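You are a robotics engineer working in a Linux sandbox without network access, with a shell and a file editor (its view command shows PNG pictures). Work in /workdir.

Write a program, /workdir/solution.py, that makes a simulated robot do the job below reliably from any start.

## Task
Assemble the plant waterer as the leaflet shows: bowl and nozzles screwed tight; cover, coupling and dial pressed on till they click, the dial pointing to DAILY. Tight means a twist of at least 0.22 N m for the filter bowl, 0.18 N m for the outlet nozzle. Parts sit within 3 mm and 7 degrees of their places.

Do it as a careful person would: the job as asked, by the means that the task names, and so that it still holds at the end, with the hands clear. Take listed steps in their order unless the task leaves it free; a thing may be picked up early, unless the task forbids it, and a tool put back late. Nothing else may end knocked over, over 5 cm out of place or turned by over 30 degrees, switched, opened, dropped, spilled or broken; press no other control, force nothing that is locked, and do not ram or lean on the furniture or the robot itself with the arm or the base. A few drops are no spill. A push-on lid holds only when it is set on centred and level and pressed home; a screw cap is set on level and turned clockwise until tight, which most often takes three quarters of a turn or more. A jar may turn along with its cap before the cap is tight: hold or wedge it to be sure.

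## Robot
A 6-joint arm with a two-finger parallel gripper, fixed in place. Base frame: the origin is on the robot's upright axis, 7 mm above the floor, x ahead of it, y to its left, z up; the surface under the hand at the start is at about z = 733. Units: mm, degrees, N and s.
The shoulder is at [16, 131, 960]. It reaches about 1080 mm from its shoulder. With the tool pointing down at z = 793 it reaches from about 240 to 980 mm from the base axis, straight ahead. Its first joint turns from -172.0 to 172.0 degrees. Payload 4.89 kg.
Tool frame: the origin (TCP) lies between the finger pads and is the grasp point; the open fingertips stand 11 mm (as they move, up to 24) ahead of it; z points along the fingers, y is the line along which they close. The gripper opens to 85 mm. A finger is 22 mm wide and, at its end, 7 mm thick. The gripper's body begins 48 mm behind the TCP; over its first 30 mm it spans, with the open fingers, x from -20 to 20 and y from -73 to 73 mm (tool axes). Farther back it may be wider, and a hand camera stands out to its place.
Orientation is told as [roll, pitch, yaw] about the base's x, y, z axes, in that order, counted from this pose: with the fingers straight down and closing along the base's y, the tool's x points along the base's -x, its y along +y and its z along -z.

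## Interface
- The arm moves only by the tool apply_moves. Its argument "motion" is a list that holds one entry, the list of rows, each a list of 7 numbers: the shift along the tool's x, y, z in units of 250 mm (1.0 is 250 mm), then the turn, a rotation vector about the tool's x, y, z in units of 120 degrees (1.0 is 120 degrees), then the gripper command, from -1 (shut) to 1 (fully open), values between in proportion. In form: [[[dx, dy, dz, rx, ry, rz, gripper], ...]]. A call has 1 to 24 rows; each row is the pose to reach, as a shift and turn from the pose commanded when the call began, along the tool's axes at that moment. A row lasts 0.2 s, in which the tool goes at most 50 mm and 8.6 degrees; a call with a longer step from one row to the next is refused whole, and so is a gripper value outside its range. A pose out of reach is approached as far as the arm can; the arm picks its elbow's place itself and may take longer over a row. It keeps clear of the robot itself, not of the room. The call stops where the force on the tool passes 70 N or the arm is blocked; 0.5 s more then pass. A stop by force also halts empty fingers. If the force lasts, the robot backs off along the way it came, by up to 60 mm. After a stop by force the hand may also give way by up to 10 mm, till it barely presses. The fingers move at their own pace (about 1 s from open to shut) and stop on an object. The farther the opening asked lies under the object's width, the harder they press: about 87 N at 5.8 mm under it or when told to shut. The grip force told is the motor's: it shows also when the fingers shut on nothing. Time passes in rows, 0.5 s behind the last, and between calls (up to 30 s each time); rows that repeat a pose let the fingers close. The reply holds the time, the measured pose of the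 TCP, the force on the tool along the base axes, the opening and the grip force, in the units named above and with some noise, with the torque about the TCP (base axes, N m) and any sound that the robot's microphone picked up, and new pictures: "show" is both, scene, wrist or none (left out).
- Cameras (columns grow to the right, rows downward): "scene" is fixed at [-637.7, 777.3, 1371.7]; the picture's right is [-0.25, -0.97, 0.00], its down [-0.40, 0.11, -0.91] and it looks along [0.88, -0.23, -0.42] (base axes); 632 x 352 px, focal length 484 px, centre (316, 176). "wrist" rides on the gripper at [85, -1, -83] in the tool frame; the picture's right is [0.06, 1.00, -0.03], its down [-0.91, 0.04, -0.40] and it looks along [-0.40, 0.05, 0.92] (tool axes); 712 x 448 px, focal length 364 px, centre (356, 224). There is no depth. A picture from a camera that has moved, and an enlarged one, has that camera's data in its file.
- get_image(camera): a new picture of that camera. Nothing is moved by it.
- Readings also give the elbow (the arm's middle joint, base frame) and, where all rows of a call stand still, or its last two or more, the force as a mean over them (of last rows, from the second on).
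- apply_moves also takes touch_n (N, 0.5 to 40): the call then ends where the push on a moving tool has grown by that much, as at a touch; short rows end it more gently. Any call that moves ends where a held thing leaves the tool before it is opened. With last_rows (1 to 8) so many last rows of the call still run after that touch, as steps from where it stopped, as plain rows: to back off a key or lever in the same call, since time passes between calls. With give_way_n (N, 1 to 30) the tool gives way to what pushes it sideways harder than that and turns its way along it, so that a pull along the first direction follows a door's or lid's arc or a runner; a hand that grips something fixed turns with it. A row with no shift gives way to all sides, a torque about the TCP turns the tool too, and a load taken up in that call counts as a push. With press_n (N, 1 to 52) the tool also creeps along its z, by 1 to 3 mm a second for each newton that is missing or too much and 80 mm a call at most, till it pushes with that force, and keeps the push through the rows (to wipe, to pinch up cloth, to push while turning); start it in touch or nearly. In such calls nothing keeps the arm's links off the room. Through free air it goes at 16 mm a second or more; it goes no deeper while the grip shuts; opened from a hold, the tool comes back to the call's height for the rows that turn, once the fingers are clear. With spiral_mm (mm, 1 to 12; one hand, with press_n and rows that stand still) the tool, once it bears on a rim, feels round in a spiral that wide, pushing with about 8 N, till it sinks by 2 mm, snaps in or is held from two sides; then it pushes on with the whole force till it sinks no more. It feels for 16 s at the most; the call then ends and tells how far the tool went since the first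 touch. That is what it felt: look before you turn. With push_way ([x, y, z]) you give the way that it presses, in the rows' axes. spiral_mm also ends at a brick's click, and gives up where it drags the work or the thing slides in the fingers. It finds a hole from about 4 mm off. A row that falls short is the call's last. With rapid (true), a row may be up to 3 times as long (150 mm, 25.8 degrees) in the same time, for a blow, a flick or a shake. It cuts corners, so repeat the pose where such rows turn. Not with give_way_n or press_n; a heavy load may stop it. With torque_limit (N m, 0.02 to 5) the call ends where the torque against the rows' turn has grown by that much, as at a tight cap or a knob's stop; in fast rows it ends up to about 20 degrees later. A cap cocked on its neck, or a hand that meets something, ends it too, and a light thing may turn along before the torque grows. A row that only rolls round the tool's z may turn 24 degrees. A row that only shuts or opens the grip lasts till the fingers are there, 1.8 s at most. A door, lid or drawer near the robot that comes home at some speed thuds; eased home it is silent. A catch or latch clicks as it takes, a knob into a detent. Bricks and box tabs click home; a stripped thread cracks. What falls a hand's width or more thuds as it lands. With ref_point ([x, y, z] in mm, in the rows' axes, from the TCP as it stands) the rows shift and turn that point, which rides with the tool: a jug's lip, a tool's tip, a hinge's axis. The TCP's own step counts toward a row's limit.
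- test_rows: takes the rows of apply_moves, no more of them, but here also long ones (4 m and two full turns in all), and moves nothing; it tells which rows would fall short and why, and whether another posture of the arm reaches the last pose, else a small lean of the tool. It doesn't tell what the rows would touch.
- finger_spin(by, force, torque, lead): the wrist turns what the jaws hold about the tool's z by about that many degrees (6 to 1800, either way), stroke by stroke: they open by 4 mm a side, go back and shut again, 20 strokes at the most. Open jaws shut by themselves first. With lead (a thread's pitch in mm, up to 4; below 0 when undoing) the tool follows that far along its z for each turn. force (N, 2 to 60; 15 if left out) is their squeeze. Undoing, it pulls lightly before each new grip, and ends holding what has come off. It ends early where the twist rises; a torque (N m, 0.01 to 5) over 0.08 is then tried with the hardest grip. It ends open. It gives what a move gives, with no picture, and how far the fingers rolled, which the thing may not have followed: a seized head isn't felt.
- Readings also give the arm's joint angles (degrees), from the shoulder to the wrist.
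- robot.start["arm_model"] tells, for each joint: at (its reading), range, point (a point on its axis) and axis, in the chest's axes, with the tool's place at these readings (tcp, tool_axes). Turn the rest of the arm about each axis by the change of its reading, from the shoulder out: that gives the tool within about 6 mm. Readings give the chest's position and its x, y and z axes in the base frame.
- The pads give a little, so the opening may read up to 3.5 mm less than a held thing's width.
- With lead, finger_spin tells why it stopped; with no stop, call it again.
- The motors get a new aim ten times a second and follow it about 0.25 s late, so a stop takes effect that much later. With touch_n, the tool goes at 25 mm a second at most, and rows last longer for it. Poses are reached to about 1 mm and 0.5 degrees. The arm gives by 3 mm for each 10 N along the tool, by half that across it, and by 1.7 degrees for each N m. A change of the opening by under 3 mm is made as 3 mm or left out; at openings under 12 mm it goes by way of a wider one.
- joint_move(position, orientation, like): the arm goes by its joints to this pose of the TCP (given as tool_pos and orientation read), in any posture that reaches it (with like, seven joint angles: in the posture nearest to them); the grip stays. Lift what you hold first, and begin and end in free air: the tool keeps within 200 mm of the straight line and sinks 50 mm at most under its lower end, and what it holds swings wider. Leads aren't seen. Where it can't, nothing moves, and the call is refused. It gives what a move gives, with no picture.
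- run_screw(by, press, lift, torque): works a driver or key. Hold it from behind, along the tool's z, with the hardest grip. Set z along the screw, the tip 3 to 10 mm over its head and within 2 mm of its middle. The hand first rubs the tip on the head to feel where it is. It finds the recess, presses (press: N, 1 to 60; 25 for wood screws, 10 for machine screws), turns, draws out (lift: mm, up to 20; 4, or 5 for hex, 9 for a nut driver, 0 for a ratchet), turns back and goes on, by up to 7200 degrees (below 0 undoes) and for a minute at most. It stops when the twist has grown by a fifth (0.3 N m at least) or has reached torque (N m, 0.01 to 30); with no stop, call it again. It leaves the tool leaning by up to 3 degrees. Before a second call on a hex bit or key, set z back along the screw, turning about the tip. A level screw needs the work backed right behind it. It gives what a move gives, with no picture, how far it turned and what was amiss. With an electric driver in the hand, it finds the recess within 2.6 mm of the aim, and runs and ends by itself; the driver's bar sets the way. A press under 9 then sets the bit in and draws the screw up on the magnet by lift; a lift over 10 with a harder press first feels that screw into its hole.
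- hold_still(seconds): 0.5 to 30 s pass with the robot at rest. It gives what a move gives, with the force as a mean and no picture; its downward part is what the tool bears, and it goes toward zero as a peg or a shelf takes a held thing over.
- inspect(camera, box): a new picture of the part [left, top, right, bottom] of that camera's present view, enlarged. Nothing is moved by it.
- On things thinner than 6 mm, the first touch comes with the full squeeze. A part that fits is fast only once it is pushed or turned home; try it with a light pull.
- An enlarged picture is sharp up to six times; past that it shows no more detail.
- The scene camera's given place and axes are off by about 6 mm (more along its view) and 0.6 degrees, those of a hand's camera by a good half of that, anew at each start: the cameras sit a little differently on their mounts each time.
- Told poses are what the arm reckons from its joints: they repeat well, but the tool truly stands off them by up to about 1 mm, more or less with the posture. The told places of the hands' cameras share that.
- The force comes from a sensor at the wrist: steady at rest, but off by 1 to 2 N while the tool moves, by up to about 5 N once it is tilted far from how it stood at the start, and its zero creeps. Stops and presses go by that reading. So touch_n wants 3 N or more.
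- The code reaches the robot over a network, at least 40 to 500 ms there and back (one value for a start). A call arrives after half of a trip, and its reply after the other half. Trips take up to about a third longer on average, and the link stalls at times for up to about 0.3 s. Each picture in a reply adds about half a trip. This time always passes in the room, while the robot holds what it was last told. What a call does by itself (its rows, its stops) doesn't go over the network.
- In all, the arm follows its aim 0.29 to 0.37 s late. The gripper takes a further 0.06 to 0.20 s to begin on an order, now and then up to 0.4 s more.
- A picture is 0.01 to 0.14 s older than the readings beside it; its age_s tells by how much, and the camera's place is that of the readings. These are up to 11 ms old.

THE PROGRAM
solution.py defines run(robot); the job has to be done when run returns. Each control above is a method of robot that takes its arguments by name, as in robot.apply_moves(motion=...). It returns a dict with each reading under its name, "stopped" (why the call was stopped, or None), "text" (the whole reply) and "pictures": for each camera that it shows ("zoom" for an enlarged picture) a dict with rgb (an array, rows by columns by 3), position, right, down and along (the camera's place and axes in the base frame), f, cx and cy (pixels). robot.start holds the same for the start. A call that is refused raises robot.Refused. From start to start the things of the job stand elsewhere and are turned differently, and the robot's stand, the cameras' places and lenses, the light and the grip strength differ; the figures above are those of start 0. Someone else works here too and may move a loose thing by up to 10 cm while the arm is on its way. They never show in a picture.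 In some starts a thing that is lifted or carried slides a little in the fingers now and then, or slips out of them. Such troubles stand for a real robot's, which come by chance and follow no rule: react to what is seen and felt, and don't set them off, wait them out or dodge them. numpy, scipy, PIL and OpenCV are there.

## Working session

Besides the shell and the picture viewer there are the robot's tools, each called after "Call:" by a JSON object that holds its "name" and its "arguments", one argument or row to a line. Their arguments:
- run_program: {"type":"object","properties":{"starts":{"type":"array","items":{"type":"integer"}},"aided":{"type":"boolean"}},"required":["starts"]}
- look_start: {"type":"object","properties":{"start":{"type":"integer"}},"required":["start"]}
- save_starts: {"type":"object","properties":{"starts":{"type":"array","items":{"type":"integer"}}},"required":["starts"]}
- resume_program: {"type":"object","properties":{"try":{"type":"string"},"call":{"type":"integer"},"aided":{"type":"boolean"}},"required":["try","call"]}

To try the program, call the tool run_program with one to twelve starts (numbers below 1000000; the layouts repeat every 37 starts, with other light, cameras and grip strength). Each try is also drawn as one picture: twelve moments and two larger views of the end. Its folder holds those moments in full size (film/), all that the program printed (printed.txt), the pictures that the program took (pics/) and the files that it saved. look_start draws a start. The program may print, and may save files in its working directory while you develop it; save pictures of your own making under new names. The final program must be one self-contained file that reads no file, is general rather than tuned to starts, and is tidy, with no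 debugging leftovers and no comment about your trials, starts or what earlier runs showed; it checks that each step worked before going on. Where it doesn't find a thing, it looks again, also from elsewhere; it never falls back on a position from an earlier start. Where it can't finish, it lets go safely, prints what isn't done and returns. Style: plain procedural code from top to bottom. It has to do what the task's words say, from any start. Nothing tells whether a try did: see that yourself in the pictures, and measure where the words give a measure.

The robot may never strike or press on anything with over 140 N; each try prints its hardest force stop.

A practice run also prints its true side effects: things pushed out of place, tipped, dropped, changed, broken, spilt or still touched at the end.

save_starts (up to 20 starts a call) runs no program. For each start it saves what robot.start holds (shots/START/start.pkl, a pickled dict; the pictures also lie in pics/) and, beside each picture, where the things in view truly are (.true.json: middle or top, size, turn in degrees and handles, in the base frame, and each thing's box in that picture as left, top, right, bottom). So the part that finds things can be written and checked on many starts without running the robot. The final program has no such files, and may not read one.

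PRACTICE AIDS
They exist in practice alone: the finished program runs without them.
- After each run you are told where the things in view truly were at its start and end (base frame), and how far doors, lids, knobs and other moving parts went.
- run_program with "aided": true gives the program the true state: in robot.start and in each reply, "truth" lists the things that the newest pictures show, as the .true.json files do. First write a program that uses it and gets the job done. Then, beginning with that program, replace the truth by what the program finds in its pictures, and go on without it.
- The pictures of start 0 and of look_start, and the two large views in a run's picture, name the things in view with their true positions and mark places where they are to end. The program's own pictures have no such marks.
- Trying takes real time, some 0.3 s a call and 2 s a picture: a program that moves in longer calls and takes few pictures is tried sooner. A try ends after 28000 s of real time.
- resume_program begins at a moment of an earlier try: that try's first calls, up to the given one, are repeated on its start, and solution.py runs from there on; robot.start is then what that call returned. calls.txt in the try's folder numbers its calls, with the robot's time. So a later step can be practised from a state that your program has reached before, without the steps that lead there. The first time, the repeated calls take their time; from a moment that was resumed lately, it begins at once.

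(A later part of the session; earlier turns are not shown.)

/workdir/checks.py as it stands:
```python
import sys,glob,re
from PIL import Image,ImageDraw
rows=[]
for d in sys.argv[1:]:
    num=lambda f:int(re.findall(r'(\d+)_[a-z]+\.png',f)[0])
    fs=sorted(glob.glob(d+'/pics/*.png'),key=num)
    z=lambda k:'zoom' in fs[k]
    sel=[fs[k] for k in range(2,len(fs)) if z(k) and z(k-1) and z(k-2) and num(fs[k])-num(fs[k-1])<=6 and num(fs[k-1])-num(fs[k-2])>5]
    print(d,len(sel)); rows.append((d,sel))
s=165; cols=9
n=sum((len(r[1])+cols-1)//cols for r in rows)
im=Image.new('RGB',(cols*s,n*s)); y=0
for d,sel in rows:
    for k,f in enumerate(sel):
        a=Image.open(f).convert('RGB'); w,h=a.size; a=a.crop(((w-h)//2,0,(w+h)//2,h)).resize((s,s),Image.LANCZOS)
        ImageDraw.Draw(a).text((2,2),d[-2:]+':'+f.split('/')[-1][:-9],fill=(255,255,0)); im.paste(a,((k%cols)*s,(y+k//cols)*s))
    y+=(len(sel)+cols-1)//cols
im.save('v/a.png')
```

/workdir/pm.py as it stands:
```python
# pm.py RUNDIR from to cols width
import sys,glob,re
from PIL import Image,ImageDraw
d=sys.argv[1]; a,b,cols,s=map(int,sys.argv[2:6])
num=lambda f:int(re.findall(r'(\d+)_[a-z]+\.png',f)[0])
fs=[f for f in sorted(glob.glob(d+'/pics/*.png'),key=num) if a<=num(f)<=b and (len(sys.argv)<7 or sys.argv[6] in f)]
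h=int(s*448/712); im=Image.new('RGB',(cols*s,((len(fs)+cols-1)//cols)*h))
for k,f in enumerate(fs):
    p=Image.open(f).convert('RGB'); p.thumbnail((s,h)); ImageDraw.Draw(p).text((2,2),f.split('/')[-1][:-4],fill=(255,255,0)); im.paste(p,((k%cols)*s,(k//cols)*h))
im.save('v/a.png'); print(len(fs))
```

```bash
cd /workdir && cat runs/036_start31/log.txt | cut -c1-200; sed -n 44,66p runs/036_start31/trace.txt | cut -c1-220; python pm.py runs/036_start31 0 999 4 370 zoom
```

```text
115c140 leaflet 79 -195 195 265 -0.134
119c151 examine seal m0.70 sh0.89 [0.6 1.0 -0.4] z 5.9 tilt 36
120c156 pick lean90 hold4 w28 play8 c22.0+5.8+0.0 roll-6 pre [0.4 0.1 -0.0] sh0.87
120c159   grip w-5.7 f3 err [0.2 -0.5 5.3] F [0.6 -0.6 1.2] s0.2
121c166   down [0.5 -0.1 -1.8]
125c176 examine seal m0.82 sh0.93 [1.2  2.6 -10.1] z 0.4 tilt 0
126c180 pick lean0 hold3 w28 play10 c13.2+2.5+0.0 roll0 pre [0.3 -0.0 -0.0] sh0.91
126c183   touched [-0.2 -0.1 -4.6]
126c187   grip w-8.1 f7 err [0.2 0.2 3.3] F [0.6 -1.9 6.1] s0.4
127c201   centre [0.5 0.3 0.7] 42.950667809190215
128c210   centre [-0.0 -0.1 0.9] 43.47702403234205
129c216   seal [0.4 0.5 3.8] 26.5 s0.3
129c217    press [0.8 0.6 1.4] [-1.0 -2.9 10.5]
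129c222   seal [0.6 0.3 6.2] 35.9 s0.0
129c223    press [0.3 0.3 0.5] [-0.3 -2.1 11.4]
129c230   seal [-0.4 0.1 0.6] 35.9 s0.4
131c237   seat [0.3 0.5 0.6] 0.0 0.1 sh0.89/0.89
145 apply_moves  10 [280.5, 666.5, 874.0] [-0.1, -0.8, 71.8] [0.7, 0.1, 0.6] [-0.04, 0.11, -0.01] 85.2 0.1 mean force: [0.67, 0.01, 0.58]
146 get_image  
147 inspect  
148 apply_moves  24 [271.2, 643.6, 873.8] [-0.2, -0.2, -86.9] [1.5, -0.5, 0.5] [0.05, 0.23, -0.03] 85.2 0.0 mean force: [1.04, -0.13, 0.51]
149 apply_moves  5 [270.9, 639.2, 874.7] [-0.2, -0.8, -107.9] [0.6, 0.5, 0.3] [-0.1, 0.11, -0.03] 85.2 0.1 mean force: [0.68, 0.28, 0.32]
150 get_image  
151 inspect  
152 apply_moves  3 [270.9, 639.3, 874.6] [-0.2, -0.8, -107.9] [0.6, 0.0, 0.2] [-0.03, 0.1, -0.03] 45.1 0.0 mean force: [0.65, 0.13, 0.33]
153 apply_moves  24 [267.5, 649.2, 875.1] [2.3, -4.0, 52.8] [0.9, -0.3, 0.1] [0.04, 0.16, -0.02] 45.1 0.0 mean force: [0.85, -0.41, 0.14]
154 apply_moves  13 [266.2, 653.6, 873.9] [-5.9, -4.7, 133.7] [0.5, 0.0, 0.3] [0.0, 0.09, -0.03] 45.1 0.1 mean force: [0.55, -0.22, 0.32]
155 apply_moves  4 [266.6, 654.1, 832.5] [-5.8, -4.7, 133.7] [1.1, 0.1, 0.6] [-0.03, 0.18, 0.02] 45.1 0.1 mean force: [1.16, 0.01, 0.54]
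156 inspect  
157 apply_moves {'touch_n': 4.0} 23 [270.4, 657.9, 782.5] [-5.8, -4.7, 133.7] [0.8, -0.1, 1.2] [0.01, 0.16, -0.01] 45.1 0.0 mean force: [0.8, 0.19, 0.92]
158 apply_moves  3 [271.6, 658.9, 785.3] [-6.3, -4.7, 133.8] [2.7, 1.6, 5.6] [0.14, 0.0, 0.04] 27.1 3.2 mean force: [2.57, 1.47, 4.65]
159 apply_moves  3 [271.1, 658.6, 786.1] [-6.4, -4.7, 133.9] [0.6, -0.6, 1.2] [0.02, 0.13, 0.0] 22.8 2.9 mean force: [3.13, 2.14, 6.17] | stopped in row 2: the held thing left the tool; the commanded pose is now the meas
160 apply_moves  8 [268.5, 655.6, 831.2] [-6.4, -4.7, 133.8] [0.5, 0.1, 0.4] [-0.02, 0.1, -0.03] 22.8 3.0 mean force: [0.69, -0.02, 0.47]
161 apply_moves  24 [164.9, 549.1, 830.9] [12.2, -27.4, -30.1] [1.4, -0.2, 1.5] [-0.02, 0.37, -0.01] 22.8 2.8 mean force: [1.73, 0.18, 1.54]
162 apply_moves  5 [151.0, 534.0, 830.9] [23.8, -25.1, -52.9] [2.6, 0.9, 2.1] [-0.12, 0.59, -0.13] 22.8 3.0 mean force: [2.5, 0.83, 2.24]
163 apply_moves  3 [150.3, 534.9, 807.7] [23.7, -24.6, -53.4] [2.6, 0.8, 2.1] [-0.14, 0.57, -0.11] 22.8 3.0 mean force: [2.38, 0.91, 1.8]
164 inspect  
165 apply_moves {'touch_n': 4} 11 [151.4, 534.0, 782.4] [24.1, -25.0, -53.2] [2.3, 0.6, 2.7] [-0.08, 0.58, -0.08] 22.8 2.9 mean force: [2.35, 0.52, 2.5]
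166 apply_moves {'touch_n': 3.5} 15 [151.4, 534.3, 775.5] [24.1, -25.0, -53.1] [2.4, 0.3, 3.0] [-0.07, 0.57, -0.07] 22.8 3.2 stopped in row 13: the force on the tool changed by as much as was asked; the commanded pose no
167 apply_moves  3 [151.6, 534.1, 776.2] [24.1, -25.0, -53.2] [2.8, 0.9, 4.2] [-0.13, 0.48, -0.13] 44.9 0.0 mean force: [2.6, 1.0, 4.08]
12
```

View /workdir/v/a.png

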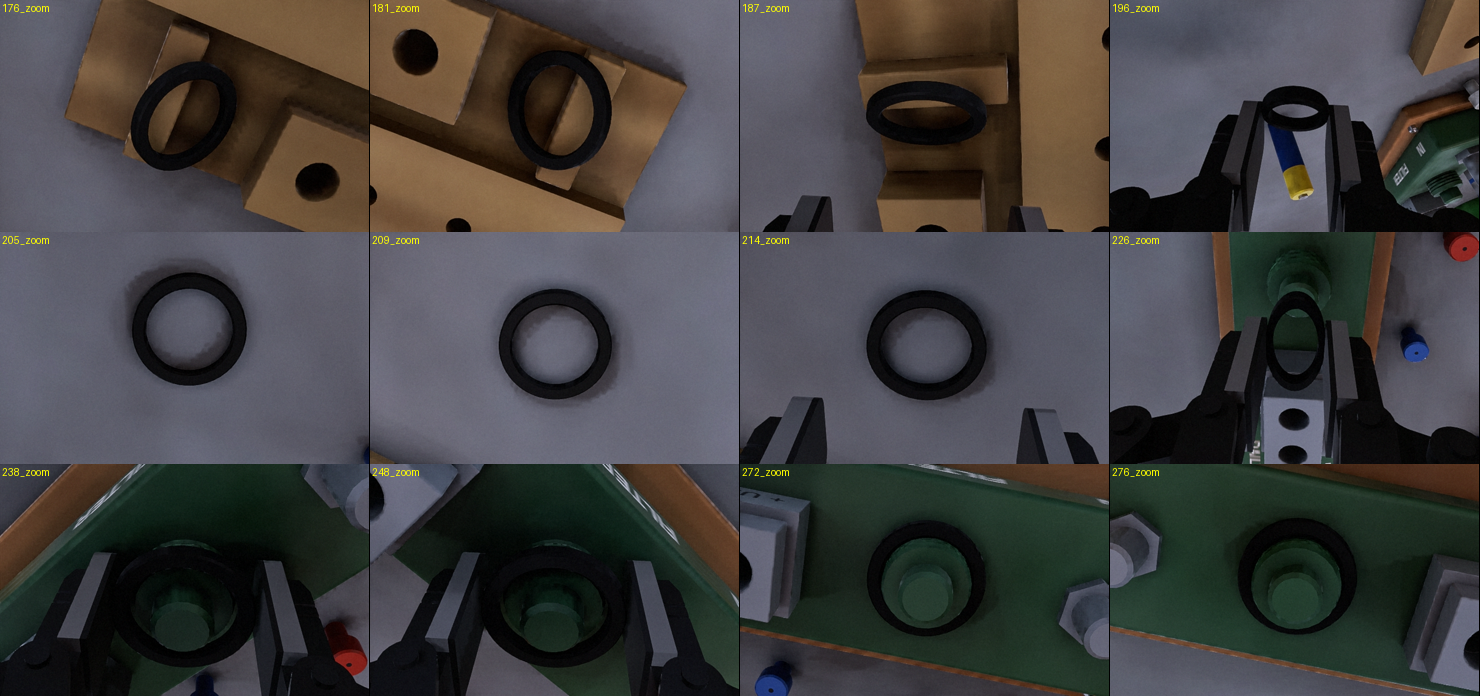

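```bash
cd /workdir && python fin.py && python -c "import solution" && cp solution.py final_v2.py && diff final_v1.py final_v2.py; ls runs | sed 's/.*start//' | sort -nu | tr '\n' ' '
```

```text
unused set()
assemble unused  undefined {'setback'} shadows 
attrs never read set()
1976 lines; long: []
595a596,604
> def rough_body_fit(numbers, doubt, views, reaches):
>     """The best fit from several guesses: in the first view a small body near by looks like a large one farther off."""
>     eye, fits = views[0].told_eye, []
>     for factor in (1, 0.98, 1.02, 0.96, 1.04, 0.94, 1.06):
>         guess = [*(eye + factor * (numbers[:3] - eye)), numbers[3], factor * numbers[4], *numbers[5:]]
>         fits.append(fit_edges(rough_body_outline, guess, doubt, views, reaches))
>     return max(fits, key=lambda fit: fit[1])[0]
> 
> 
655c664
<     numbers, _ = fit_edges(rough_body_outline, numbers, doubt * ([1] * 5 + [0.01] * 6), wide, (6, 4, 2))
---
>     numbers = rough_body_fit(numbers, doubt * ([1] * 5 + [0.01] * 6), wide, (6, 4, 2))
673c682
<         numbers, _ = fit_edges(rough_body_outline, numbers, doubt, wide + close, (6, 3, 1.5))
---
>         numbers = rough_body_fit(numbers, doubt, wide + close, (6, 3, 1.5))
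1044c1053,1056
<     """The rack and as many of the named parts as the views show. Large things are looked for first."""
---
>     """The rack and as many of the named parts as the views show.
> 
>     Large things are looked for first. A match counts less at the back, where the leaflet shows likenesses of them.
>     """
1052,1053c1064,1067
<             enough = 0.52 if top_under(spot[None], world.scenery)[0] > world.table else 0.27
<             if match > enough and not overlaps(part, [other for other, better in found if better > match]):
---
>             if match < (0.52 if top_under(spot[None], world.scenery)[0] > world.table else 0.27):
>                 continue
>             match -= 0.12 * ramp((spot - world.origin) @ world.axes[:, 1], 240, 320)
>             if not overlaps(part, [other for other, better in found if better > match]):
1135a1150,1155
> def hidden_share(part, eye):
>     """How much of a part the things near it hide from a camera."""
>     near = [solid for solid in obstacles(but=part) if 0 < distance_to(solid, part.centre) < 150]
>     return np.mean(crossed(near, np.vstack([corners(solid, -1) for solid in part.solids]), eye, -1))
> 
> 
1142,1143d1161
<     near = [solid for solid in obstacles(but=part) if 0 < distance_to(solid, part.centre) < 150]
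<     skin = np.vstack([corners(solid, -1) for solid in part.solids])
1146c1164
<         hidden = np.mean(crossed(near, skin, part.centre - 200 * ray, -1))
---
>         hidden = hidden_share(part, part.centre - 200 * ray)
1288c1306
<     """More ways to get a round part out of a tight spot: by its two ends, and a dripper by its stem."""
---
>     """More ways to get a round part out of a tight spot: by its ends, a dripper by its stem, the seal off centre."""
1294a1313,1315
>         if name == "seal" and depth > 0:
>             rots = [turn((0, 1, 0), lean) @ FINGERS_DOWN @ turn(UP, flip) for lean in (20, 40, 60, 80)]
>             holds += [(kind.height / 2, x, depth, rot, 2 * SQUASHED_SEAL) for x in (-8, 8) for rot in rots]
1458c1479
<     if share < 0.3 or seen_apart(part, seen, view) > 2.2:
---
>     if hidden_share(part, camera(view)[0]) < 0.7 and (share < 0.3 or seen_apart(part, seen, view) > 2.2):
0 1 2 3 4 5 6 7 8 9 10 11 12 13 14 15 16 17 18 19 20 21 22 23 24 25 26 27 28 29 30 31 32 33 34 35 37 38 39 40 41 42 43 44 45 46 47 48 51 52 60 
```

Call:
{"name": "run_program", "arguments": {
  "starts": [36,104,105,109,102,89]
}}

```text
start 36: the program ran to its end; ended at 2881 s after 996 calls; force stops 0; side effects: none; picture: runs/037_start36/film.png
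truly, at the start (base frame, mm): filter seal middle [329.0, 680.0, 755.0], turned -42.0 degrees; filter screen middle [906.0, 78.0, 758.0], turned 37.0 degrees; timer battery middle [392.0, 721.0, 758.0], turned 147.0 degrees; timer battery middle [256.0, 753.0, 764.0], turned -42.0 degrees; blue dripper middle [507.0, 743.0, 744.0], turned 77.0 degrees; red dripper middle [387.0, 813.0, 744.0], turned 37.0 degrees; yellow dripper middle [344.0, 779.0, 744.0], turned 0.0 degrees; white dripper middle [387.0, 453.0, 744.0], turned 82.0 degrees; filter bowl middle [776.0, 175.0, 754.0], turned -169.0 degrees; battery cover middle [842.0, 234.0, 752.0], turned 85.0 degrees; timer dial middle [557.0, 235.0, 743.0], turned 141.0 degrees; hose coupling middle [453.0, 597.0, 749.0], turned 162.0 degrees; outlet nozzle middle [913.0, 210.0, 747.0], turned -64.0 degrees; outlet nozzle middle [456.0, 307.0, 747.0], turned 49.0 degrees; outlet nozzle middle [557.0, 471.0, 748.0], turned 48.0 degrees; outlet nozzle middle [539.0, 177.0, 747.0], turned 45.0 degrees
truly, at the end (base frame, mm): filter seal middle [432.0, 509.0, 773.0], turned -122.0 degrees; filter bowl middle [432.0, 508.0, 809.0], turned -110.0 degrees; battery cover middle [486.0, 460.0, 806.0], turned -42.0 degrees; timer dial middle [527.0, 423.0, 782.0], turned -42.0 degrees; hose coupling middle [389.0, 547.0, 800.0], turned -170.0 degrees; outlet nozzle middle [565.0, 389.0, 793.0], turned -108.0 degrees; outlet nozzle middle [602.0, 355.0, 793.0], turned 86.0 degrees; outlet nozzle middle [677.0, 288.0, 793.0], turned -177.0 degrees; outlet nozzle middle [640.0, 322.0, 793.0], turned 85.0 degrees; parts block middle [276.0, 689.0, 747.0], turned -42.0 degrees; leaflet middle [764.0, 716.0, 874.0],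 turned -44.0 degrees
Setback: the fingers have missed the nozzle
The waterer is assembled.

start 104: the program ran to its end; ended at 2384 s after 950 calls; force stops 0; side effects: none; picture: runs/037_start104/film.png
truly, at the start (base frame, mm): filter seal middle [334.0, 713.0, 766.0], turned 123.0 degrees; filter screen middle [779.0, 486.0, 769.0], turned 142.0 degrees; timer battery middle [193.0, 454.0, 770.0], turned 137.0 degrees; timer battery middle [259.0, 783.0, 776.0], turned 6.0 degrees; blue dripper middle [126.0, 578.0, 755.0], turned 80.0 degrees; red dripper middle [263.0, 836.0, 755.0], turned -43.0 degrees; yellow dripper middle [377.0, 848.0, 755.0], turned -147.0 degrees; white dripper middle [312.0, 452.0, 755.0], turned 127.0 degrees; filter bowl middle [978.0, 349.0, 765.0], turned 87.0 degrees; battery cover middle [776.0, 333.0, 763.0], turned -67.0 degrees; timer dial middle [494.0, 333.0, 754.0], turned -35.0 degrees; hose coupling middle [387.0, 484.0, 760.0], turned 106.0 degrees; outlet nozzle middle [799.0, 261.0, 758.0], turned -107.0 degrees; outlet nozzle middle [606.0, 479.0, 758.0], turned -98.0 degrees; outlet nozzle middle [543.0, 117.0, 758.0], turned -59.0 degrees; outlet nozzle middle [868.0, 215.0, 758.0], turned -8.0 degrees
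truly, at the end (base frame, mm): filter seal middle [400.0, 573.0, 785.0], turned 41.0 degrees; filter bowl middle [400.0, 572.0, 821.0], turned 113.0 degrees; battery cover middle [454.0, 521.0, 818.0], turned 137.0 degrees; timer dial middle [495.0, 482.0, 793.0], turned -44.0 degrees; hose coupling middle [356.0, 613.0, 812.0], turned 38.0 degrees; outlet nozzle middle [608.0, 377.0, 805.0], turned 25.0 degrees; outlet nozzle middle [645.0, 341.0, 805.0], turned -140.0 degrees; outlet nozzle middle [533.0, 447.0, 805.0], turned -157.0 degrees; outlet nozzle middle [570.0, 412.0, 805.0], turned -145.0 degrees; parts block middle [283.0, 719.0, 758.0], turned -39.0 degrees; leaflet middle [638.0, 801.0, 881.0], turned -47.0 degrees
Setback: the red dripper is not where it was
The waterer is assembled.

start 105: the program ran to its end; ended at 2328 s after 848 calls; force stops 0; side effects: none; picture: runs/037_start105/film.png
truly, at the start (base frame, mm): filter seal middle [282.0, 653.0, 765.0], turned 138.0 degrees; filter screen middle [606.0, 482.0, 768.0], turned -2.0 degrees; timer battery middle [223.0, 482.0, 769.0], turned 169.0 degrees; timer battery middle [209.0, 720.0, 774.0], turned -1.0 degrees; blue dripper middle [494.0, 507.0, 755.0], turned -24.0 degrees; red dripper middle [458.0, 561.0, 755.0], turned -85.0 degrees; yellow dripper middle [398.0, 771.0, 755.0], turned -44.0 degrees; white dripper middle [343.0, 572.0, 755.0], turned 99.0 degrees; filter bowl middle [679.0, 375.0, 765.0], turned 152.0 degrees; battery cover middle [846.0, 146.0, 762.0], turned -50.0 degrees; timer dial middle [468.0, 610.0, 753.0], turned -42.0 degrees; hose coupling middle [462.0, 220.0, 759.0], turned 161.0 degrees; outlet nozzle middle [602.0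, 406.0, 757.0], turned -43.0 degrees; outlet nozzle middle [577.0, 535.0, 757.0], turned -60.0 degrees; outlet nozzle middle [668.0, 170.0, 757.0], turned -59.0 degrees; outlet nozzle middle [961.0, 210.0, 757.0], turned -80.0 degrees
truly, at the end (base frame, mm): filter seal middle [409.0, 497.0, 783.0], turned 46.0 degrees; filter bowl middle [410.0, 497.0, 818.0], turned 168.0 degrees; battery cover middle [460.0, 447.0, 816.0], turned -45.0 degrees; timer dial middle [499.0, 407.0, 791.0], turned -44.0 degrees; hose coupling middle [370.0, 538.0, 809.0], turned -149.0 degrees; outlet nozzle middle [638.0, 267.0, 802.0], turned 143.0 degrees; outlet nozzle middle [534.0, 372.0, 802.0], turned 57.0 degrees; outlet nozzle middle [603.0, 302.0, 802.0], turned 131.0 degrees; outlet nozzle middle [568.0, 337.0, 802.0], turned 125.0 degrees; parts block middle [229.0, 657.0, 757.0], turned -43.0 degrees; leaflet middle [729.0, 693.0, 870.0], turned -53.0 degrees
The waterer is assembled.

start 109: the program ran to its end; ended at 2611 s after 940 calls; force stops 0; side effects: none; picture: runs/037_start109/film.png
truly, at the start (base frame, mm): filter seal middle [307.0, 833.0, 768.0], turned -24.0 degrees; filter screen middle [594.0, 621.0, 772.0], turned 86.0 degrees; timer battery middle [572.0, 778.0, 772.0], turned -98.0 degrees; timer battery middle [211.0, 880.0, 778.0], turned 28.0 degrees; blue dripper middle [406.0, 517.0, 757.0], turned -177.0 degrees; red dripper middle [274.0, 820.0, 763.0], turned -6.0 degrees; yellow dripper middle [243.0, 603.0, 757.0], turned -63.0 degrees; white dripper middle [446.0, 705.0, 757.0], turned -47.0 degrees; filter bowl middle [727.0, 194.0, 768.0], turned -45.0 degrees; battery cover middle [830.0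, 454.0, 765.0], turned 102.0 degrees; timer dial middle [697.0, 339.0, 756.0], turned -74.0 degrees; hose coupling middle [316.0, 612.0, 762.0], turned 117.0 degrees; outlet nozzle middle [558.0, 642.0, 760.0], turned 57.0 degrees; outlet nozzle middle [779.0, 491.0, 760.0], turned 63.0 degrees; outlet nozzle middle [649.0, 535.0, 760.0], turned 145.0 degrees; outlet nozzle middle [464.0, 381.0, 760.0], turned -67.0 degrees
truly, at the end (base frame, mm): filter seal middle [404.0, 664.0, 787.0], turned -133.0 degrees; filter bowl middle [404.0, 663.0, 824.0], turned -161.0 degrees; battery cover middle [460.0, 613.0, 822.0], turned -42.0 degrees; timer dial middle [503.0, 574.0, 796.0], turned -42.0 degrees; hose coupling middle [359.0, 703.0, 815.0], turned -142.0 degrees; outlet nozzle middle [619.0, 470.0, 808.0], turned -131.0 degrees; outlet nozzle middle [580.0, 505.0, 808.0], turned -128.0 degrees; outlet nozzle middle [658.0, 435.0, 808.0], turned 147.0 degrees; outlet nozzle middle [542.0, 539.0, 808.0], turned -104.0 degrees; parts block middle [252.0, 824.0, 760.0], turned -24.0 degrees
Setback: the bowl is not where it was
The waterer is assembled.

start 102: the program ran to its end; ended at 2672 s after 1035 calls; force stops 0; side effects: none; picture: runs/037_start102/film.png
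truly, at the start (base frame, mm): filter seal middle [832.0, 351.0, 754.0], turned -61.0 degrees; filter screen middle [735.0, -290.0, 757.0], turned -172.0 degrees; timer battery middle [597.0, 15.0, 757.0], turned -148.0 degrees; timer battery middle [787.0, 443.0, 763.0], turned -61.0 degrees; blue dripper middle [709.0, 150.0, 743.0], turned -42.0 degrees; red dripper middle [965.0, 271.0, 743.0], turned -9.0 degrees; white dripper middle [995.0, 25.0, 743.0], turned -10.0 degrees; filter bowl middle [907.0, -352.0, 753.0], turned 78.0 degrees; battery cover middle [923.0, -449.0, 751.0], turned 54.0 degrees; timer dial middle [949.0, -38.0, 742.0], turned 64.0 degrees; hose coupling middle [919.0, 154.0, 747.0], turned -27.0 degrees; outlet nozzle middle [938.0, -180.0, 746.0], turned 165.0 degrees; outlet nozzle middle [677.0, -50.0, 746.0], turned 103.0 degrees; outlet nozzle middle [773.0, -438.0, 746.0], turned 81.0 degrees; outlet nozzle middle [888.0, -126.0, 746.0], turned -30.0 degrees
truly, at the end (base frame, mm): filter seal middle [810.0, 117.0, 772.0], turned -1.0 degrees; filter bowl middle [810.0, 117.0, 806.0], turned -60.0 degrees; battery cover middle [808.0, 46.0, 804.0], turned -92.0 degrees; timer dial middle [806.0, -9.0, 780.0], turned -92.0 degrees; hose coupling middle [811.0, 174.0, 798.0], turned -88.0 degrees; outlet nozzle middle [803.0, -157.0, 791.0], turned -63.0 degrees; outlet nozzle middle [804.0, -108.0, 791.0], turned -58.0 degrees; outlet nozzle middle [805.0, -58.0, 791.0], turned -157.0 degrees; outlet nozzle middle [801.0, -206.0, 791.0], turned -78.0 degrees; parts block middle [786.0, 377.0, 746.0], turned -61.0 degrees; leaflet middle [1149.0, -73.0, 866.0], turned -95.0 degrees
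Setback: the arm was stopped on its way: stopped in row 14: the held thing left the tool; the commanded pose is now the measured one
Setback: the arm was stopped on its way: stopped in row 6: the held thing left the tool; the commanded pose is now the measured one
Setback: the arm was stopped on its way: stopped in row 20: the held thing left the tool; the commanded pose is now the measured one
The waterer is assembled.

start 89: the program ran to its end; ended at 2325 s after 840 calls; force stops 0; side effects: none; picture: runs/037_start89/film.png
truly, at the start (base frame, mm): filter seal middle [353.0, 657.0, 767.0], turned -55.0 degrees; filter screen middle [787.0, -23.0, 770.0], turned -50.0 degrees; timer battery middle [420.0, 794.0, 770.0], turned 130.0 degrees; timer battery middle [299.0, 744.0, 776.0], turned -55.0 degrees; blue dripper middle [462.0, 371.0, 753.0], turned 134.0 degrees; red dripper middle [465.0, 810.0, 756.0], turned 74.0 degrees; yellow dripper middle [571.0, 651.0, 756.0], turned -10.0 degrees; white dripper middle [512.0, 622.0, 756.0], turned -110.0 degrees; filter bowl middle [433.0, 180.0, 766.0], turned 113.0 degrees; battery cover middle [941.0, 239.0, 764.0], turned 117.0 degrees; timer dial middle [809.0, 104.0, 755.0], turned 67.0 degrees; hose coupling middle [170.0, 650.0, 761.0], turned -131.0 degrees; outlet nozzle middle [729.0, 302.0, 759.0], turned 65.0 degrees; outlet nozzle middle [543.0, 212.0, 759.0], turned 104.0 degrees; outlet nozzle middle [581.0, 570.0, 759.0], turned 12.0 degrees; outlet nozzle middle [536.0, 30.0, 759.0], turned 95.0 degrees
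truly, at the end (base frame, mm): filter seal middle [433.0, 499.0, 785.0], turned 63.0 degrees; filter bowl middle [433.0, 499.0, 820.0], turned 163.0 degrees; battery cover middle [479.0, 443.0, 818.0], turned -51.0 degrees; timer dial middle [514.0, 401.0, 793.0], turned -50.0 degrees; hose coupling middle [397.0, 543.0, 811.0], turned -178.0 degrees; outlet nozzle middle [609.0, 286.0, 804.0], turned 91.0 degrees; outlet nozzle middle [640.0, 247.0, 804.0], turned 176.0 degrees; outlet nozzle middle [577.0, 324.0, 804.0], turned -66.0 degrees; outlet nozzle middle [545.0, 362.0, 804.0], turned 98.0 degrees; parts block middle [304.0, 678.0, 759.0], turned -55.0 degrees
The waterer is assembled.
```

```bash
cd /workdir; cmp solution.py final_v2.py && echo same; ls -d runs/03[6-9]*; python checks.py runs/037_start36 runs/037_start104 runs/037_start105; cp v/a.png v/c1.png; python checks.py runs/037_start109 runs/037_start102 runs/037_start89; cp v/a.png v/c2.png
```

```text
same
runs/036_start31
runs/037_start102
runs/037_start104
runs/037_start105
runs/037_start109
runs/037_start36
runs/037_start89
runs/037_start36 18
runs/037_start104 16
runs/037_start105 16
runs/037_start109 16
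runs/037_start102 19
runs/037_start89 16
```

View /workdir/v/c1.png

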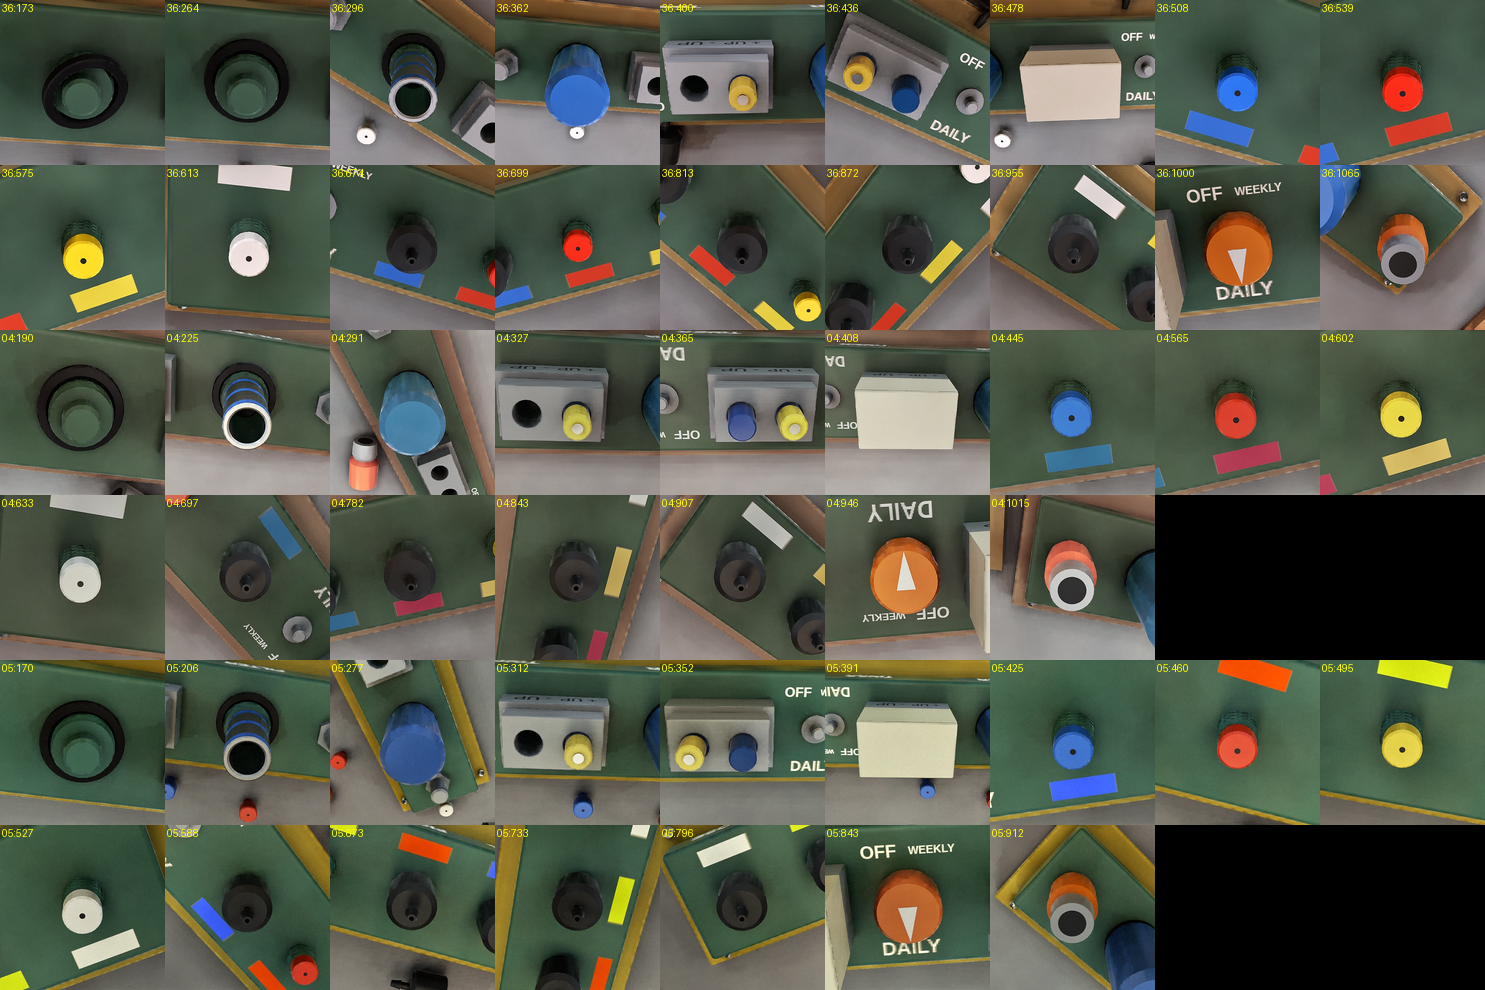

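View /workdir/v/c2.png

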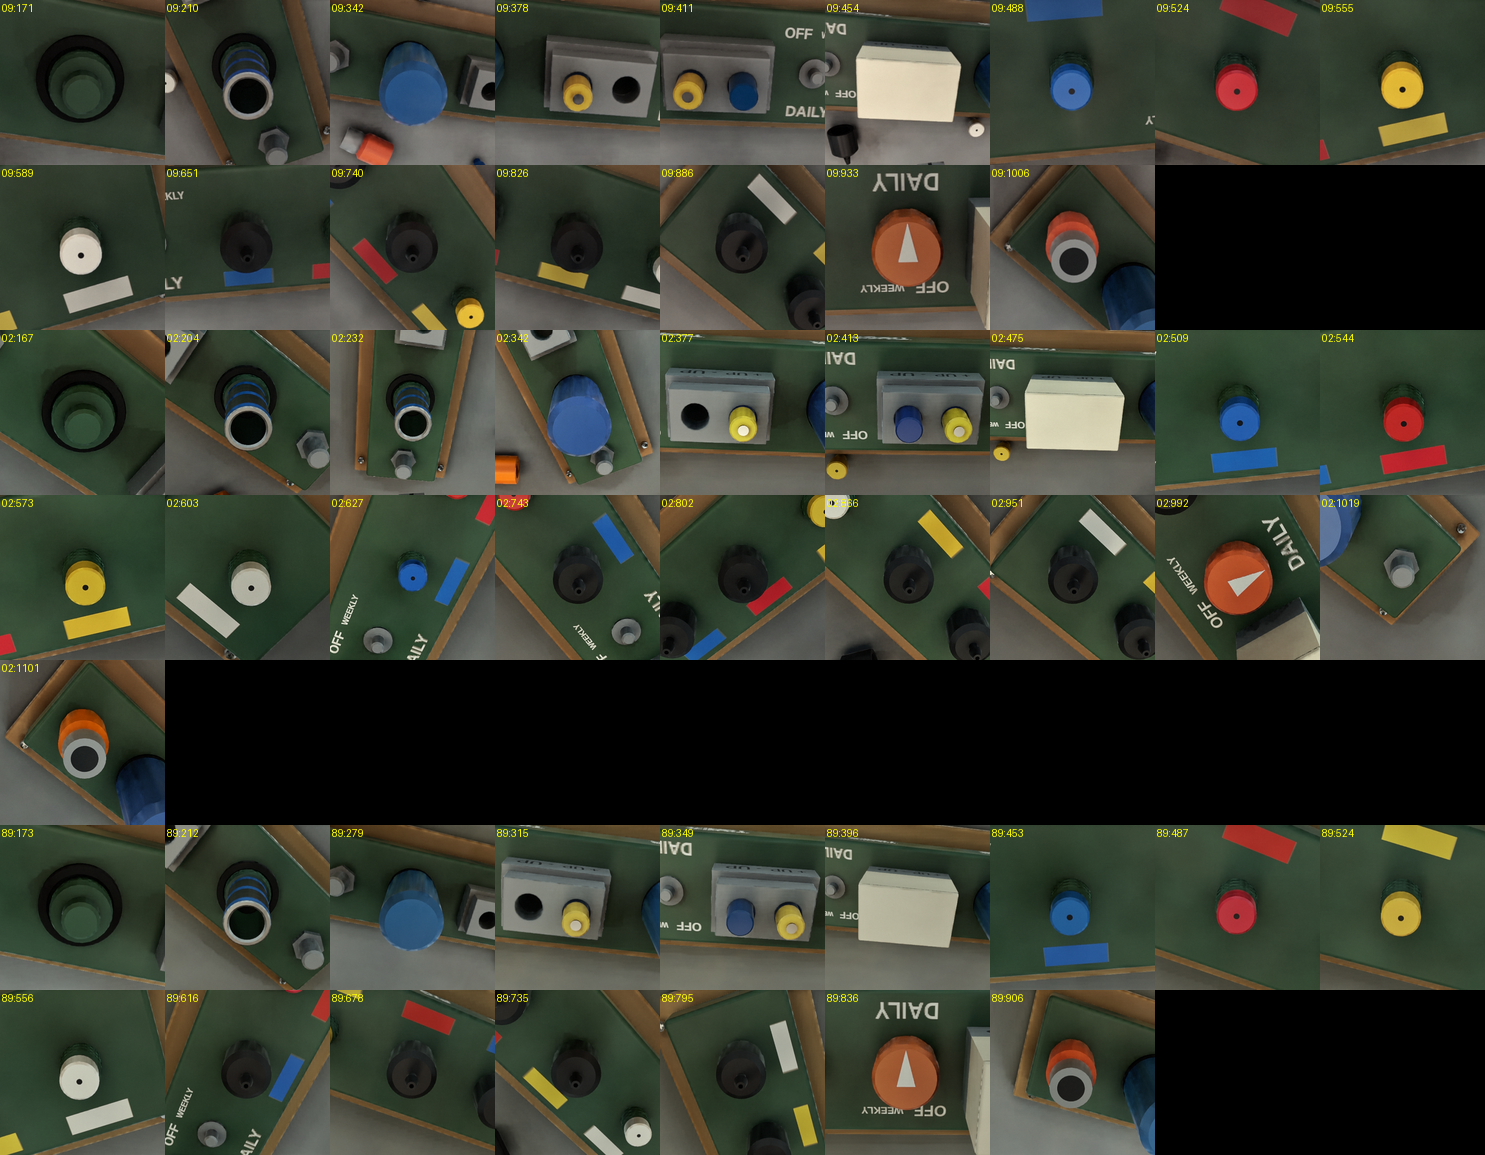

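Call:
{"name": "run_program", "arguments": {
  "starts": [1000,2001,3003,4005,5008,6013]
}}

```text
start 1000: the program ran to its end; ended at 2408 s after 946 calls; force stops 0; side effects: none; picture: runs/038_start1000/film.png
truly, at the start (base frame, mm): filter seal middle [157.0, 675.0, 759.0], turned 91.0 degrees; filter screen middle [559.0, 285.0, 762.0], turned 140.0 degrees; timer battery middle [167.0, 830.0, 763.0], turned 154.0 degrees; timer battery middle [130.0, 771.0, 768.0], turned -62.0 degrees; blue dripper middle [266.0, 445.0, 749.0], turned 98.0 degrees; red dripper middle [122.0, 490.0, 749.0], turned 75.0 degrees; yellow dripper middle [84.0, 528.0, 749.0], turned -137.0 degrees; white dripper middle [262.0, 751.0, 749.0], turned 74.0 degrees; filter bowl middle [185.0, 537.0, 759.0], turned -16.0 degrees; battery cover middle [461.0, 259.0, 756.0], turned -168.0 degrees; timer dial middle [580.0, 135.0, 747.0], turned -42.0 degrees; hose coupling middle [424.0, 621.0, 753.0], turned -162.0 degrees; outlet nozzle middle [376.0, 752.0, 751.0], turned -93.0 degrees; outlet nozzle middle [700.0, 391.0, 751.0], turned -9.0 degrees; outlet nozzle middle [540.0, 568.0, 751.0], turned 113.0 degrees; outlet nozzle middle [772.0, 327.0, 751.0], turned 34.0 degrees
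truly, at the end (base frame, mm): filter seal middle [266.0, 591.0, 777.0], turned 46.0 degrees; filter bowl middle [266.0, 591.0, 812.0], turned 10.0 degrees; battery cover middle [321.0, 545.0, 809.0], turned 140.0 degrees; timer dial middle [363.0, 510.0, 785.0], turned -40.0 degrees; hose coupling middle [222.0, 627.0, 803.0], turned 166.0 degrees; outlet nozzle middle [439.0, 447.0, 796.0], turned 142.0 degrees; outlet nozzle middle [477.0, 415.0, 796.0], turned -9.0 degrees; outlet nozzle middle [401.0, 479.0, 796.0], turned 139.0 degrees; outlet nozzle middle [515.0, 384.0, 796.0], turned 13.0 degrees; parts block middle [117.0, 707.0, 751.0], turned -72.0 degrees
Setback: the fingers can't get at the yellow dripper
The waterer is assembled.

start 2001: the program ran to its end; ended at 2763 s after 966 calls; force stops 0; side effects: none; picture: runs/038_start2001/film.png
truly, at the start (base frame, mm): filter seal middle [384.0, 751.0, 759.0], turned 139.0 degrees; filter screen middle [528.0, 273.0, 762.0], turned -164.0 degrees; timer battery middle [329.0, 509.0, 762.0], turned -130.0 degrees; timer battery middle [306.0, 817.0, 768.0], turned 100.0 degrees; blue dripper middle [543.0, 880.0, 748.0], turned 136.0 degrees; red dripper middle [513.0, 790.0, 748.0], turned -24.0 degrees; yellow dripper middle [494.0, 401.0, 748.0], turned 14.0 degrees; white dripper middle [528.0, 666.0, 748.0], turned -119.0 degrees; filter bowl middle [673.0, 175.0, 758.0], turned -85.0 degrees; battery cover middle [624.0, 609.0, 756.0], turned -120.0 degrees; timer dial middle [893.0, 161.0, 747.0], turned -38.0 degrees; hose coupling middle [217.0, 649.0, 752.0], turned -106.0 degrees; outlet nozzle middle [684.0, 577.0, 751.0], turned -106.0 degrees; outlet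 nozzle middle [630.0, 849.0, 751.0], turned 45.0 degrees; outlet nozzle middle [729.0, 477.0, 751.0], turned -40.0 degrees; outlet nozzle middle [840.0, 195.0, 751.0], turned 111.0 degrees
truly, at the end (base frame, mm): filter seal middle [477.0, 574.0, 777.0], turned 48.0 degrees; filter bowl middle [477.0, 574.0, 811.0], turned -174.0 degrees; battery cover middle [530.0, 526.0, 809.0], turned 138.0 degrees; timer dial middle [571.0, 490.0, 785.0], turned -42.0 degrees; hose coupling middle [435.0, 612.0, 803.0], turned -150.0 degrees; outlet nozzle middle [607.0, 457.0, 796.0], turned -18.0 degrees; outlet nozzle middle [717.0, 359.0, 796.0], turned 157.0 degrees; outlet nozzle middle [644.0, 424.0, 796.0], turned 158.0 degrees; outlet nozzle middle [680.0, 391.0, 796.0], turned 143.0 degrees; parts block middle [330.0, 756.0, 751.0], turned -38.0 degrees; glazed planter middle [498.0, 1005.0, 810.0], turned -27.0 degrees
Setback: the arm was stopped on its way: stopped in row 4: the held thing left the tool; the commanded pose is now the measured one
The waterer is assembled.

start 3003: the program ran to its end; ended at 2467 s after 925 calls; force stops 0; side effects: none; picture: runs/038_start3003/film.png
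truly, at the start (base frame, mm): filter seal middle [197.0, 768.0, 770.0], turned -13.0 degrees; filter screen middle [513.0, 520.0, 773.0], turned -89.0 degrees; timer battery middle [202.0, 536.0, 774.0], turned 106.0 degrees; timer battery middle [98.0, 795.0, 779.0], turned -13.0 degrees; blue dripper middle [285.0, 775.0, 759.0], turned -29.0 degrees; red dripper middle [238.0, 582.0, 759.0], turned 158.0 degrees; yellow dripper middle [438.0, 726.0, 759.0], turned -95.0 degrees; white dripper middle [383.0, 658.0, 759.0], turned -84.0 degrees; filter bowl middle [433.0, 265.0, 770.0], turned 170.0 degrees; battery cover middle [553.0, 192.0, 767.0], turned -118.0 degrees; timer dial middle [622.0, 500.0, 758.0], turned -51.0 degrees; hose coupling middle [286.0, 462.0, 764.0], turned 130.0 degrees; outlet nozzle middle [449.0, 543.0, 762.0], turned 169.0 degrees; outlet nozzle middle [523.0, 690.0, 762.0], turned -95.0 degrees; outlet nozzle middle [634.0, 224.0, 762.0], turned 64.0 degrees; outlet nozzle middle [677.0, 526.0, 762.0], turned 135.0 degrees
truly, at the end (base frame, mm): filter seal middle [331.0, 561.0, 788.0], turned -134.0 degrees; filter bowl middle [330.0, 560.0, 823.0], turned 67.0 degrees; battery cover middle [380.0, 508.0, 821.0], turned 133.0 degrees; timer dial middle [418.0, 467.0, 797.0], turned -47.0 degrees; hose coupling middle [291.0, 603.0, 815.0], turned -161.0 degrees; outlet nozzle middle [554.0, 321.0, 808.0], turned 92.0 degrees; outlet nozzle middle [486.0, 394.0, 808.0], turned -95.0 degrees; outlet nozzle middle [452.0, 431.0, 808.0], turned 98.0 degrees; outlet nozzle middle [520.0, 358.0, 808.0], turned 46.0 degrees; parts block middle [146.0, 750.0, 762.0], turned -13.0 degrees; leaflet middle [639.0, 797.0, 883.0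], turned -45.0 degrees
Setback: the blue dripper is not where it was
The waterer is assembled.

start 4005: the program ran to its end; ended at 2440 s after 877 calls; force stops 0; side effects: none; picture: runs/038_start4005/film.png
truly, at the start (base frame, mm): filter seal middle [388.0, 529.0, 756.0], turned -76.0 degrees; filter screen middle [778.0, 383.0, 759.0], turned 88.0 degrees; timer battery middle [367.0, 821.0, 760.0], turned -61.0 degrees; timer battery middle [340.0, 623.0, 766.0], turned 167.0 degrees; blue dripper middle [492.0, 653.0, 745.0], turned -2.0 degrees; red dripper middle [607.0, 552.0, 745.0], turned -163.0 degrees; yellow dripper middle [548.0, 682.0, 745.0], turned -47.0 degrees; white dripper middle [387.0, 771.0, 745.0], turned -87.0 degrees; filter bowl middle [990.0, 226.0, 755.0], turned -110.0 degrees; battery cover middle [944.0, 39.0, 753.0], turned 166.0 degrees; timer dial middle [646.0, 117.0, 743.0], turned 161.0 degrees; hose coupling middle [820.0, 466.0, 749.0], turned -34.0 degrees; outlet nozzle middle [717.0, 608.0, 747.0], turned 89.0 degrees; outlet nozzle middle [741.0, 542.0, 747.0], turned -150.0 degrees; outlet nozzle middle [552.0, 421.0, 748.0], turned 170.0 degrees; outlet nozzle middle [808.0, 55.0, 747.0], turned -27.0 degrees
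truly, at the end (base frame, mm): filter seal middle [572.0, 492.0, 775.0], turned -140.0 degrees; filter bowl middle [571.0, 492.0, 811.0], turned -64.0 degrees; battery cover middle [619.0, 434.0, 809.0], turned -50.0 degrees; timer dial middle [656.0, 390.0, 783.0], turned -50.0 degrees; hose coupling middle [533.0, 538.0, 802.0], turned -150.0 degrees; outlet nozzle middle [722.0, 310.0, 795.0], turned 35.0 degrees; outlet nozzle middle [755.0, 270.0, 795.0], turned -122.0 degrees; outlet nozzle middle [788.0, 231.0, 795.0], turned 58.0 degrees; outlet nozzle middle [689.0, 350.0, 795.0], turned 29.0 degrees; parts block middle [348.0, 566.0, 747.0], turned -75.0 degrees
The waterer is assembled.

start 5008: the program ran to its end; ended at 2554 s after 993 calls; force stops 0; side effects: none; picture: runs/038_start5008/film.png
truly, at the start (base frame, mm): filter seal middle [357.0, 692.0, 752.0], turned -31.0 degrees; filter screen middle [739.0, 479.0, 755.0], turned 55.0 degrees; timer battery middle [634.0, 579.0, 756.0], turned -71.0 degrees; timer battery middle [269.0, 751.0, 761.0], turned -31.0 degrees; blue dripper middle [572.0, 572.0, 741.0], turned -50.0 degrees; red dripper middle [455.0, 508.0, 741.0], turned 110.0 degrees; yellow dripper middle [581.0, 743.0, 741.0], turned -136.0 degrees; white dripper middle [526.0, 699.0, 741.0], turned 32.0 degrees; filter bowl middle [798.0, 256.0, 751.0], turned 86.0 degrees; battery cover middle [801.0, 417.0, 749.0], turned -162.0 degrees; timer dial middle [942.0, 239.0, 739.0], turned -8.0 degrees; hose coupling middle [658.0, 499.0, 745.0], turned -46.0 degrees; outlet nozzle middle [538.0, 329.0, 743.0], turned 167.0 degrees; outlet nozzle middle [833.0, 526.0, 743.0], turned 137.0 degrees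; outlet nozzle middle [894.0, 313.0, 743.0], turned 117.0 degrees; outlet nozzle middle [686.0, 598.0, 743.0], turned 150.0 degrees
truly, at the end (base frame, mm): filter seal middle [482.0, 574.0, 771.0], turned -139.0 degrees; filter bowl middle [482.0, 574.0, 807.0], turned -4.0 degrees; battery cover middle [533.0, 521.0, 804.0], turned 134.0 degrees; timer dial middle [573.0, 479.0, 779.0], turned -46.0 degrees; hose coupling middle [441.0, 617.0, 798.0], turned -119.0 degrees; outlet nozzle middle [609.0, 442.0, 791.0], turned 23.0 degrees; outlet nozzle middle [680.0, 368.0, 791.0], turned -128.0 degrees; outlet nozzle middle [644.0, 405.0, 791.0], turned 32.0 degrees; outlet nozzle middle [715.0, 331.0, 791.0], turned 60.0 degrees; parts block middle [302.0, 690.0, 743.0], turned -31.0 degrees
Setback: the nozzle is not where it was
Setback: the arm was stopped on its way: stopped in row 5: the held thing left the tool; the commanded pose is now the measured one
The waterer is assembled.

start 6013: the program ran to its end; ended at 2756 s after 1026 calls; force stops 0; side effects: none; picture: runs/038_start6013/film.png
truly, at the start (base frame, mm): filter seal middle [352.0, 742.0, 762.0], turned 106.0 degrees; filter screen middle [896.0, 419.0, 766.0], turned 99.0 degrees; timer battery middle [537.0, 833.0, 766.0], turned -53.0 degrees; timer battery middle [329.0, 844.0, 772.0], turned -158.0 degrees; blue dripper middle [337.0, 559.0, 752.0], turned 99.0 degrees; red dripper middle [305.0, 483.0, 752.0], turned -36.0 degrees; yellow dripper middle [375.0, 466.0, 752.0], turned 107.0 degrees; white dripper middle [448.0, 872.0, 752.0], turned 34.0 degrees; filter bowl middle [645.0, 676.0, 762.0], turned 23.0 degrees; battery cover middle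 [785.0, 403.0, 760.0], turned -152.0 degrees; timer dial middle [960.0, 337.0, 750.0], turned -127.0 degrees; hose coupling middle [806.0, 281.0, 756.0], turned -133.0 degrees; outlet nozzle middle [563.0, 575.0, 754.0], turned 49.0 degrees; outlet nozzle middle [469.0, 366.0, 754.0], turned 87.0 degrees; outlet nozzle middle [556.0, 312.0, 754.0], turned 101.0 degrees; outlet nozzle middle [233.0, 560.0, 754.0], turned -66.0 degrees
truly, at the end (base frame, mm): filter seal middle [458.0, 594.0, 781.0], turned 26.0 degrees; filter bowl middle [458.0, 593.0, 816.0], turned -112.0 degrees; battery cover middle [505.0, 538.0, 814.0], turned 130.0 degrees; timer dial middle [541.0, 495.0, 789.0], turned -50.0 degrees; hose coupling middle [420.0, 638.0, 808.0], turned -168.0 degrees; outlet nozzle middle [671.0, 340.0, 801.0], turned 132.0 degrees; outlet nozzle middle [606.0, 417.0, 801.0], turned -171.0 degrees; outlet nozzle middle [638.0, 379.0, 801.0], turned 126.0 degrees; outlet nozzle middle [573.0, 456.0, 801.0], turned -171.0 degrees; parts block middle [312.0, 779.0, 754.0], turned -74.0 degrees; leaflet middle [805.0, 760.0, 882.0], turned -49.0 degrees
Setback: the seal did not come along
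Setback: the arm was stopped on its way: stopped in row 16: the held thing left the tool; the commanded pose is now the measured one
The waterer is assembled.
```

```bash
cd /workdir; cmp solution.py final_v2.py && echo same; python checks.py runs/038_start1000 runs/038_start2001 runs/038_start3003; cp v/a.png v/c1.png; python checks.py runs/038_start4005 runs/038_start5008 runs/038_start6013; cp v/a.png v/c2.png; cat runs/03[78]_*/printed.txt | sed 's/row [0-9]*/row N/' | sort | uniq -c; grep -n "#" solution.py; grep -n "print(\|open(\|pickle\|truth\|sleep" solution.py
```

```text
same
runs/038_start1000 16
runs/038_start2001 17
runs/038_start3003 16
runs/038_start4005 16
runs/038_start5008 17
runs/038_start6013 18
      6 Setback: the arm was stopped on its way: stopped in row N: the held thing left the tool; the commanded pose is now the measured one
      1 Setback: the blue dripper is not where it was
      1 Setback: the bowl is not where it was
      1 Setback: the fingers can't get at the yellow dripper
      1 Setback: the fingers have missed the nozzle
      1 Setback: the nozzle is not where it was
      1 Setback: the red dripper is not where it was
      1 Setback: the seal did not come along
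     12 The waterer is assembled.
17:# The body's frame lies on the table under the battery box: x toward the outlets, y away from DAILY.
18:# All sizes are nominal ones in mm; the scale that is measured on the body holds for the parts too.
35:# ---------------------------------------------------------------- geometry
88:# ---------------------------------------------------------------- the arm
212:# ---------------------------------------------------------------- pictures
321:# ---------------------------------------------------------------- keeping clear
521:# ---------------------------------------------------------------- looking
547:# ---------------------------------------------------------------- the waterer's body and the camera's mount
710:# ---------------------------------------------------------------- the parts
818:# ---------------------------------------------------------------- finding the parts
1148:# ---------------------------------------------------------------- a close look at one part
1272:# ---------------------------------------------------------------- choosing a grasp
1392:# ---------------------------------------------------------------- taking and setting down
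1584:# ---------------------------------------------------------------- fetching a part
1685:# ---------------------------------------------------------------- fitting the parts
1912:# ---------------------------------------------------------------- the whole job
1959:            print("Setback:", setback)
1972:        print("Nothing is done: the waterer's body was not found.")
1974:        print("Not fitted:", ", ".join(step.name for step in steps_left()))
1976:        print("The waterer is assembled.")
```

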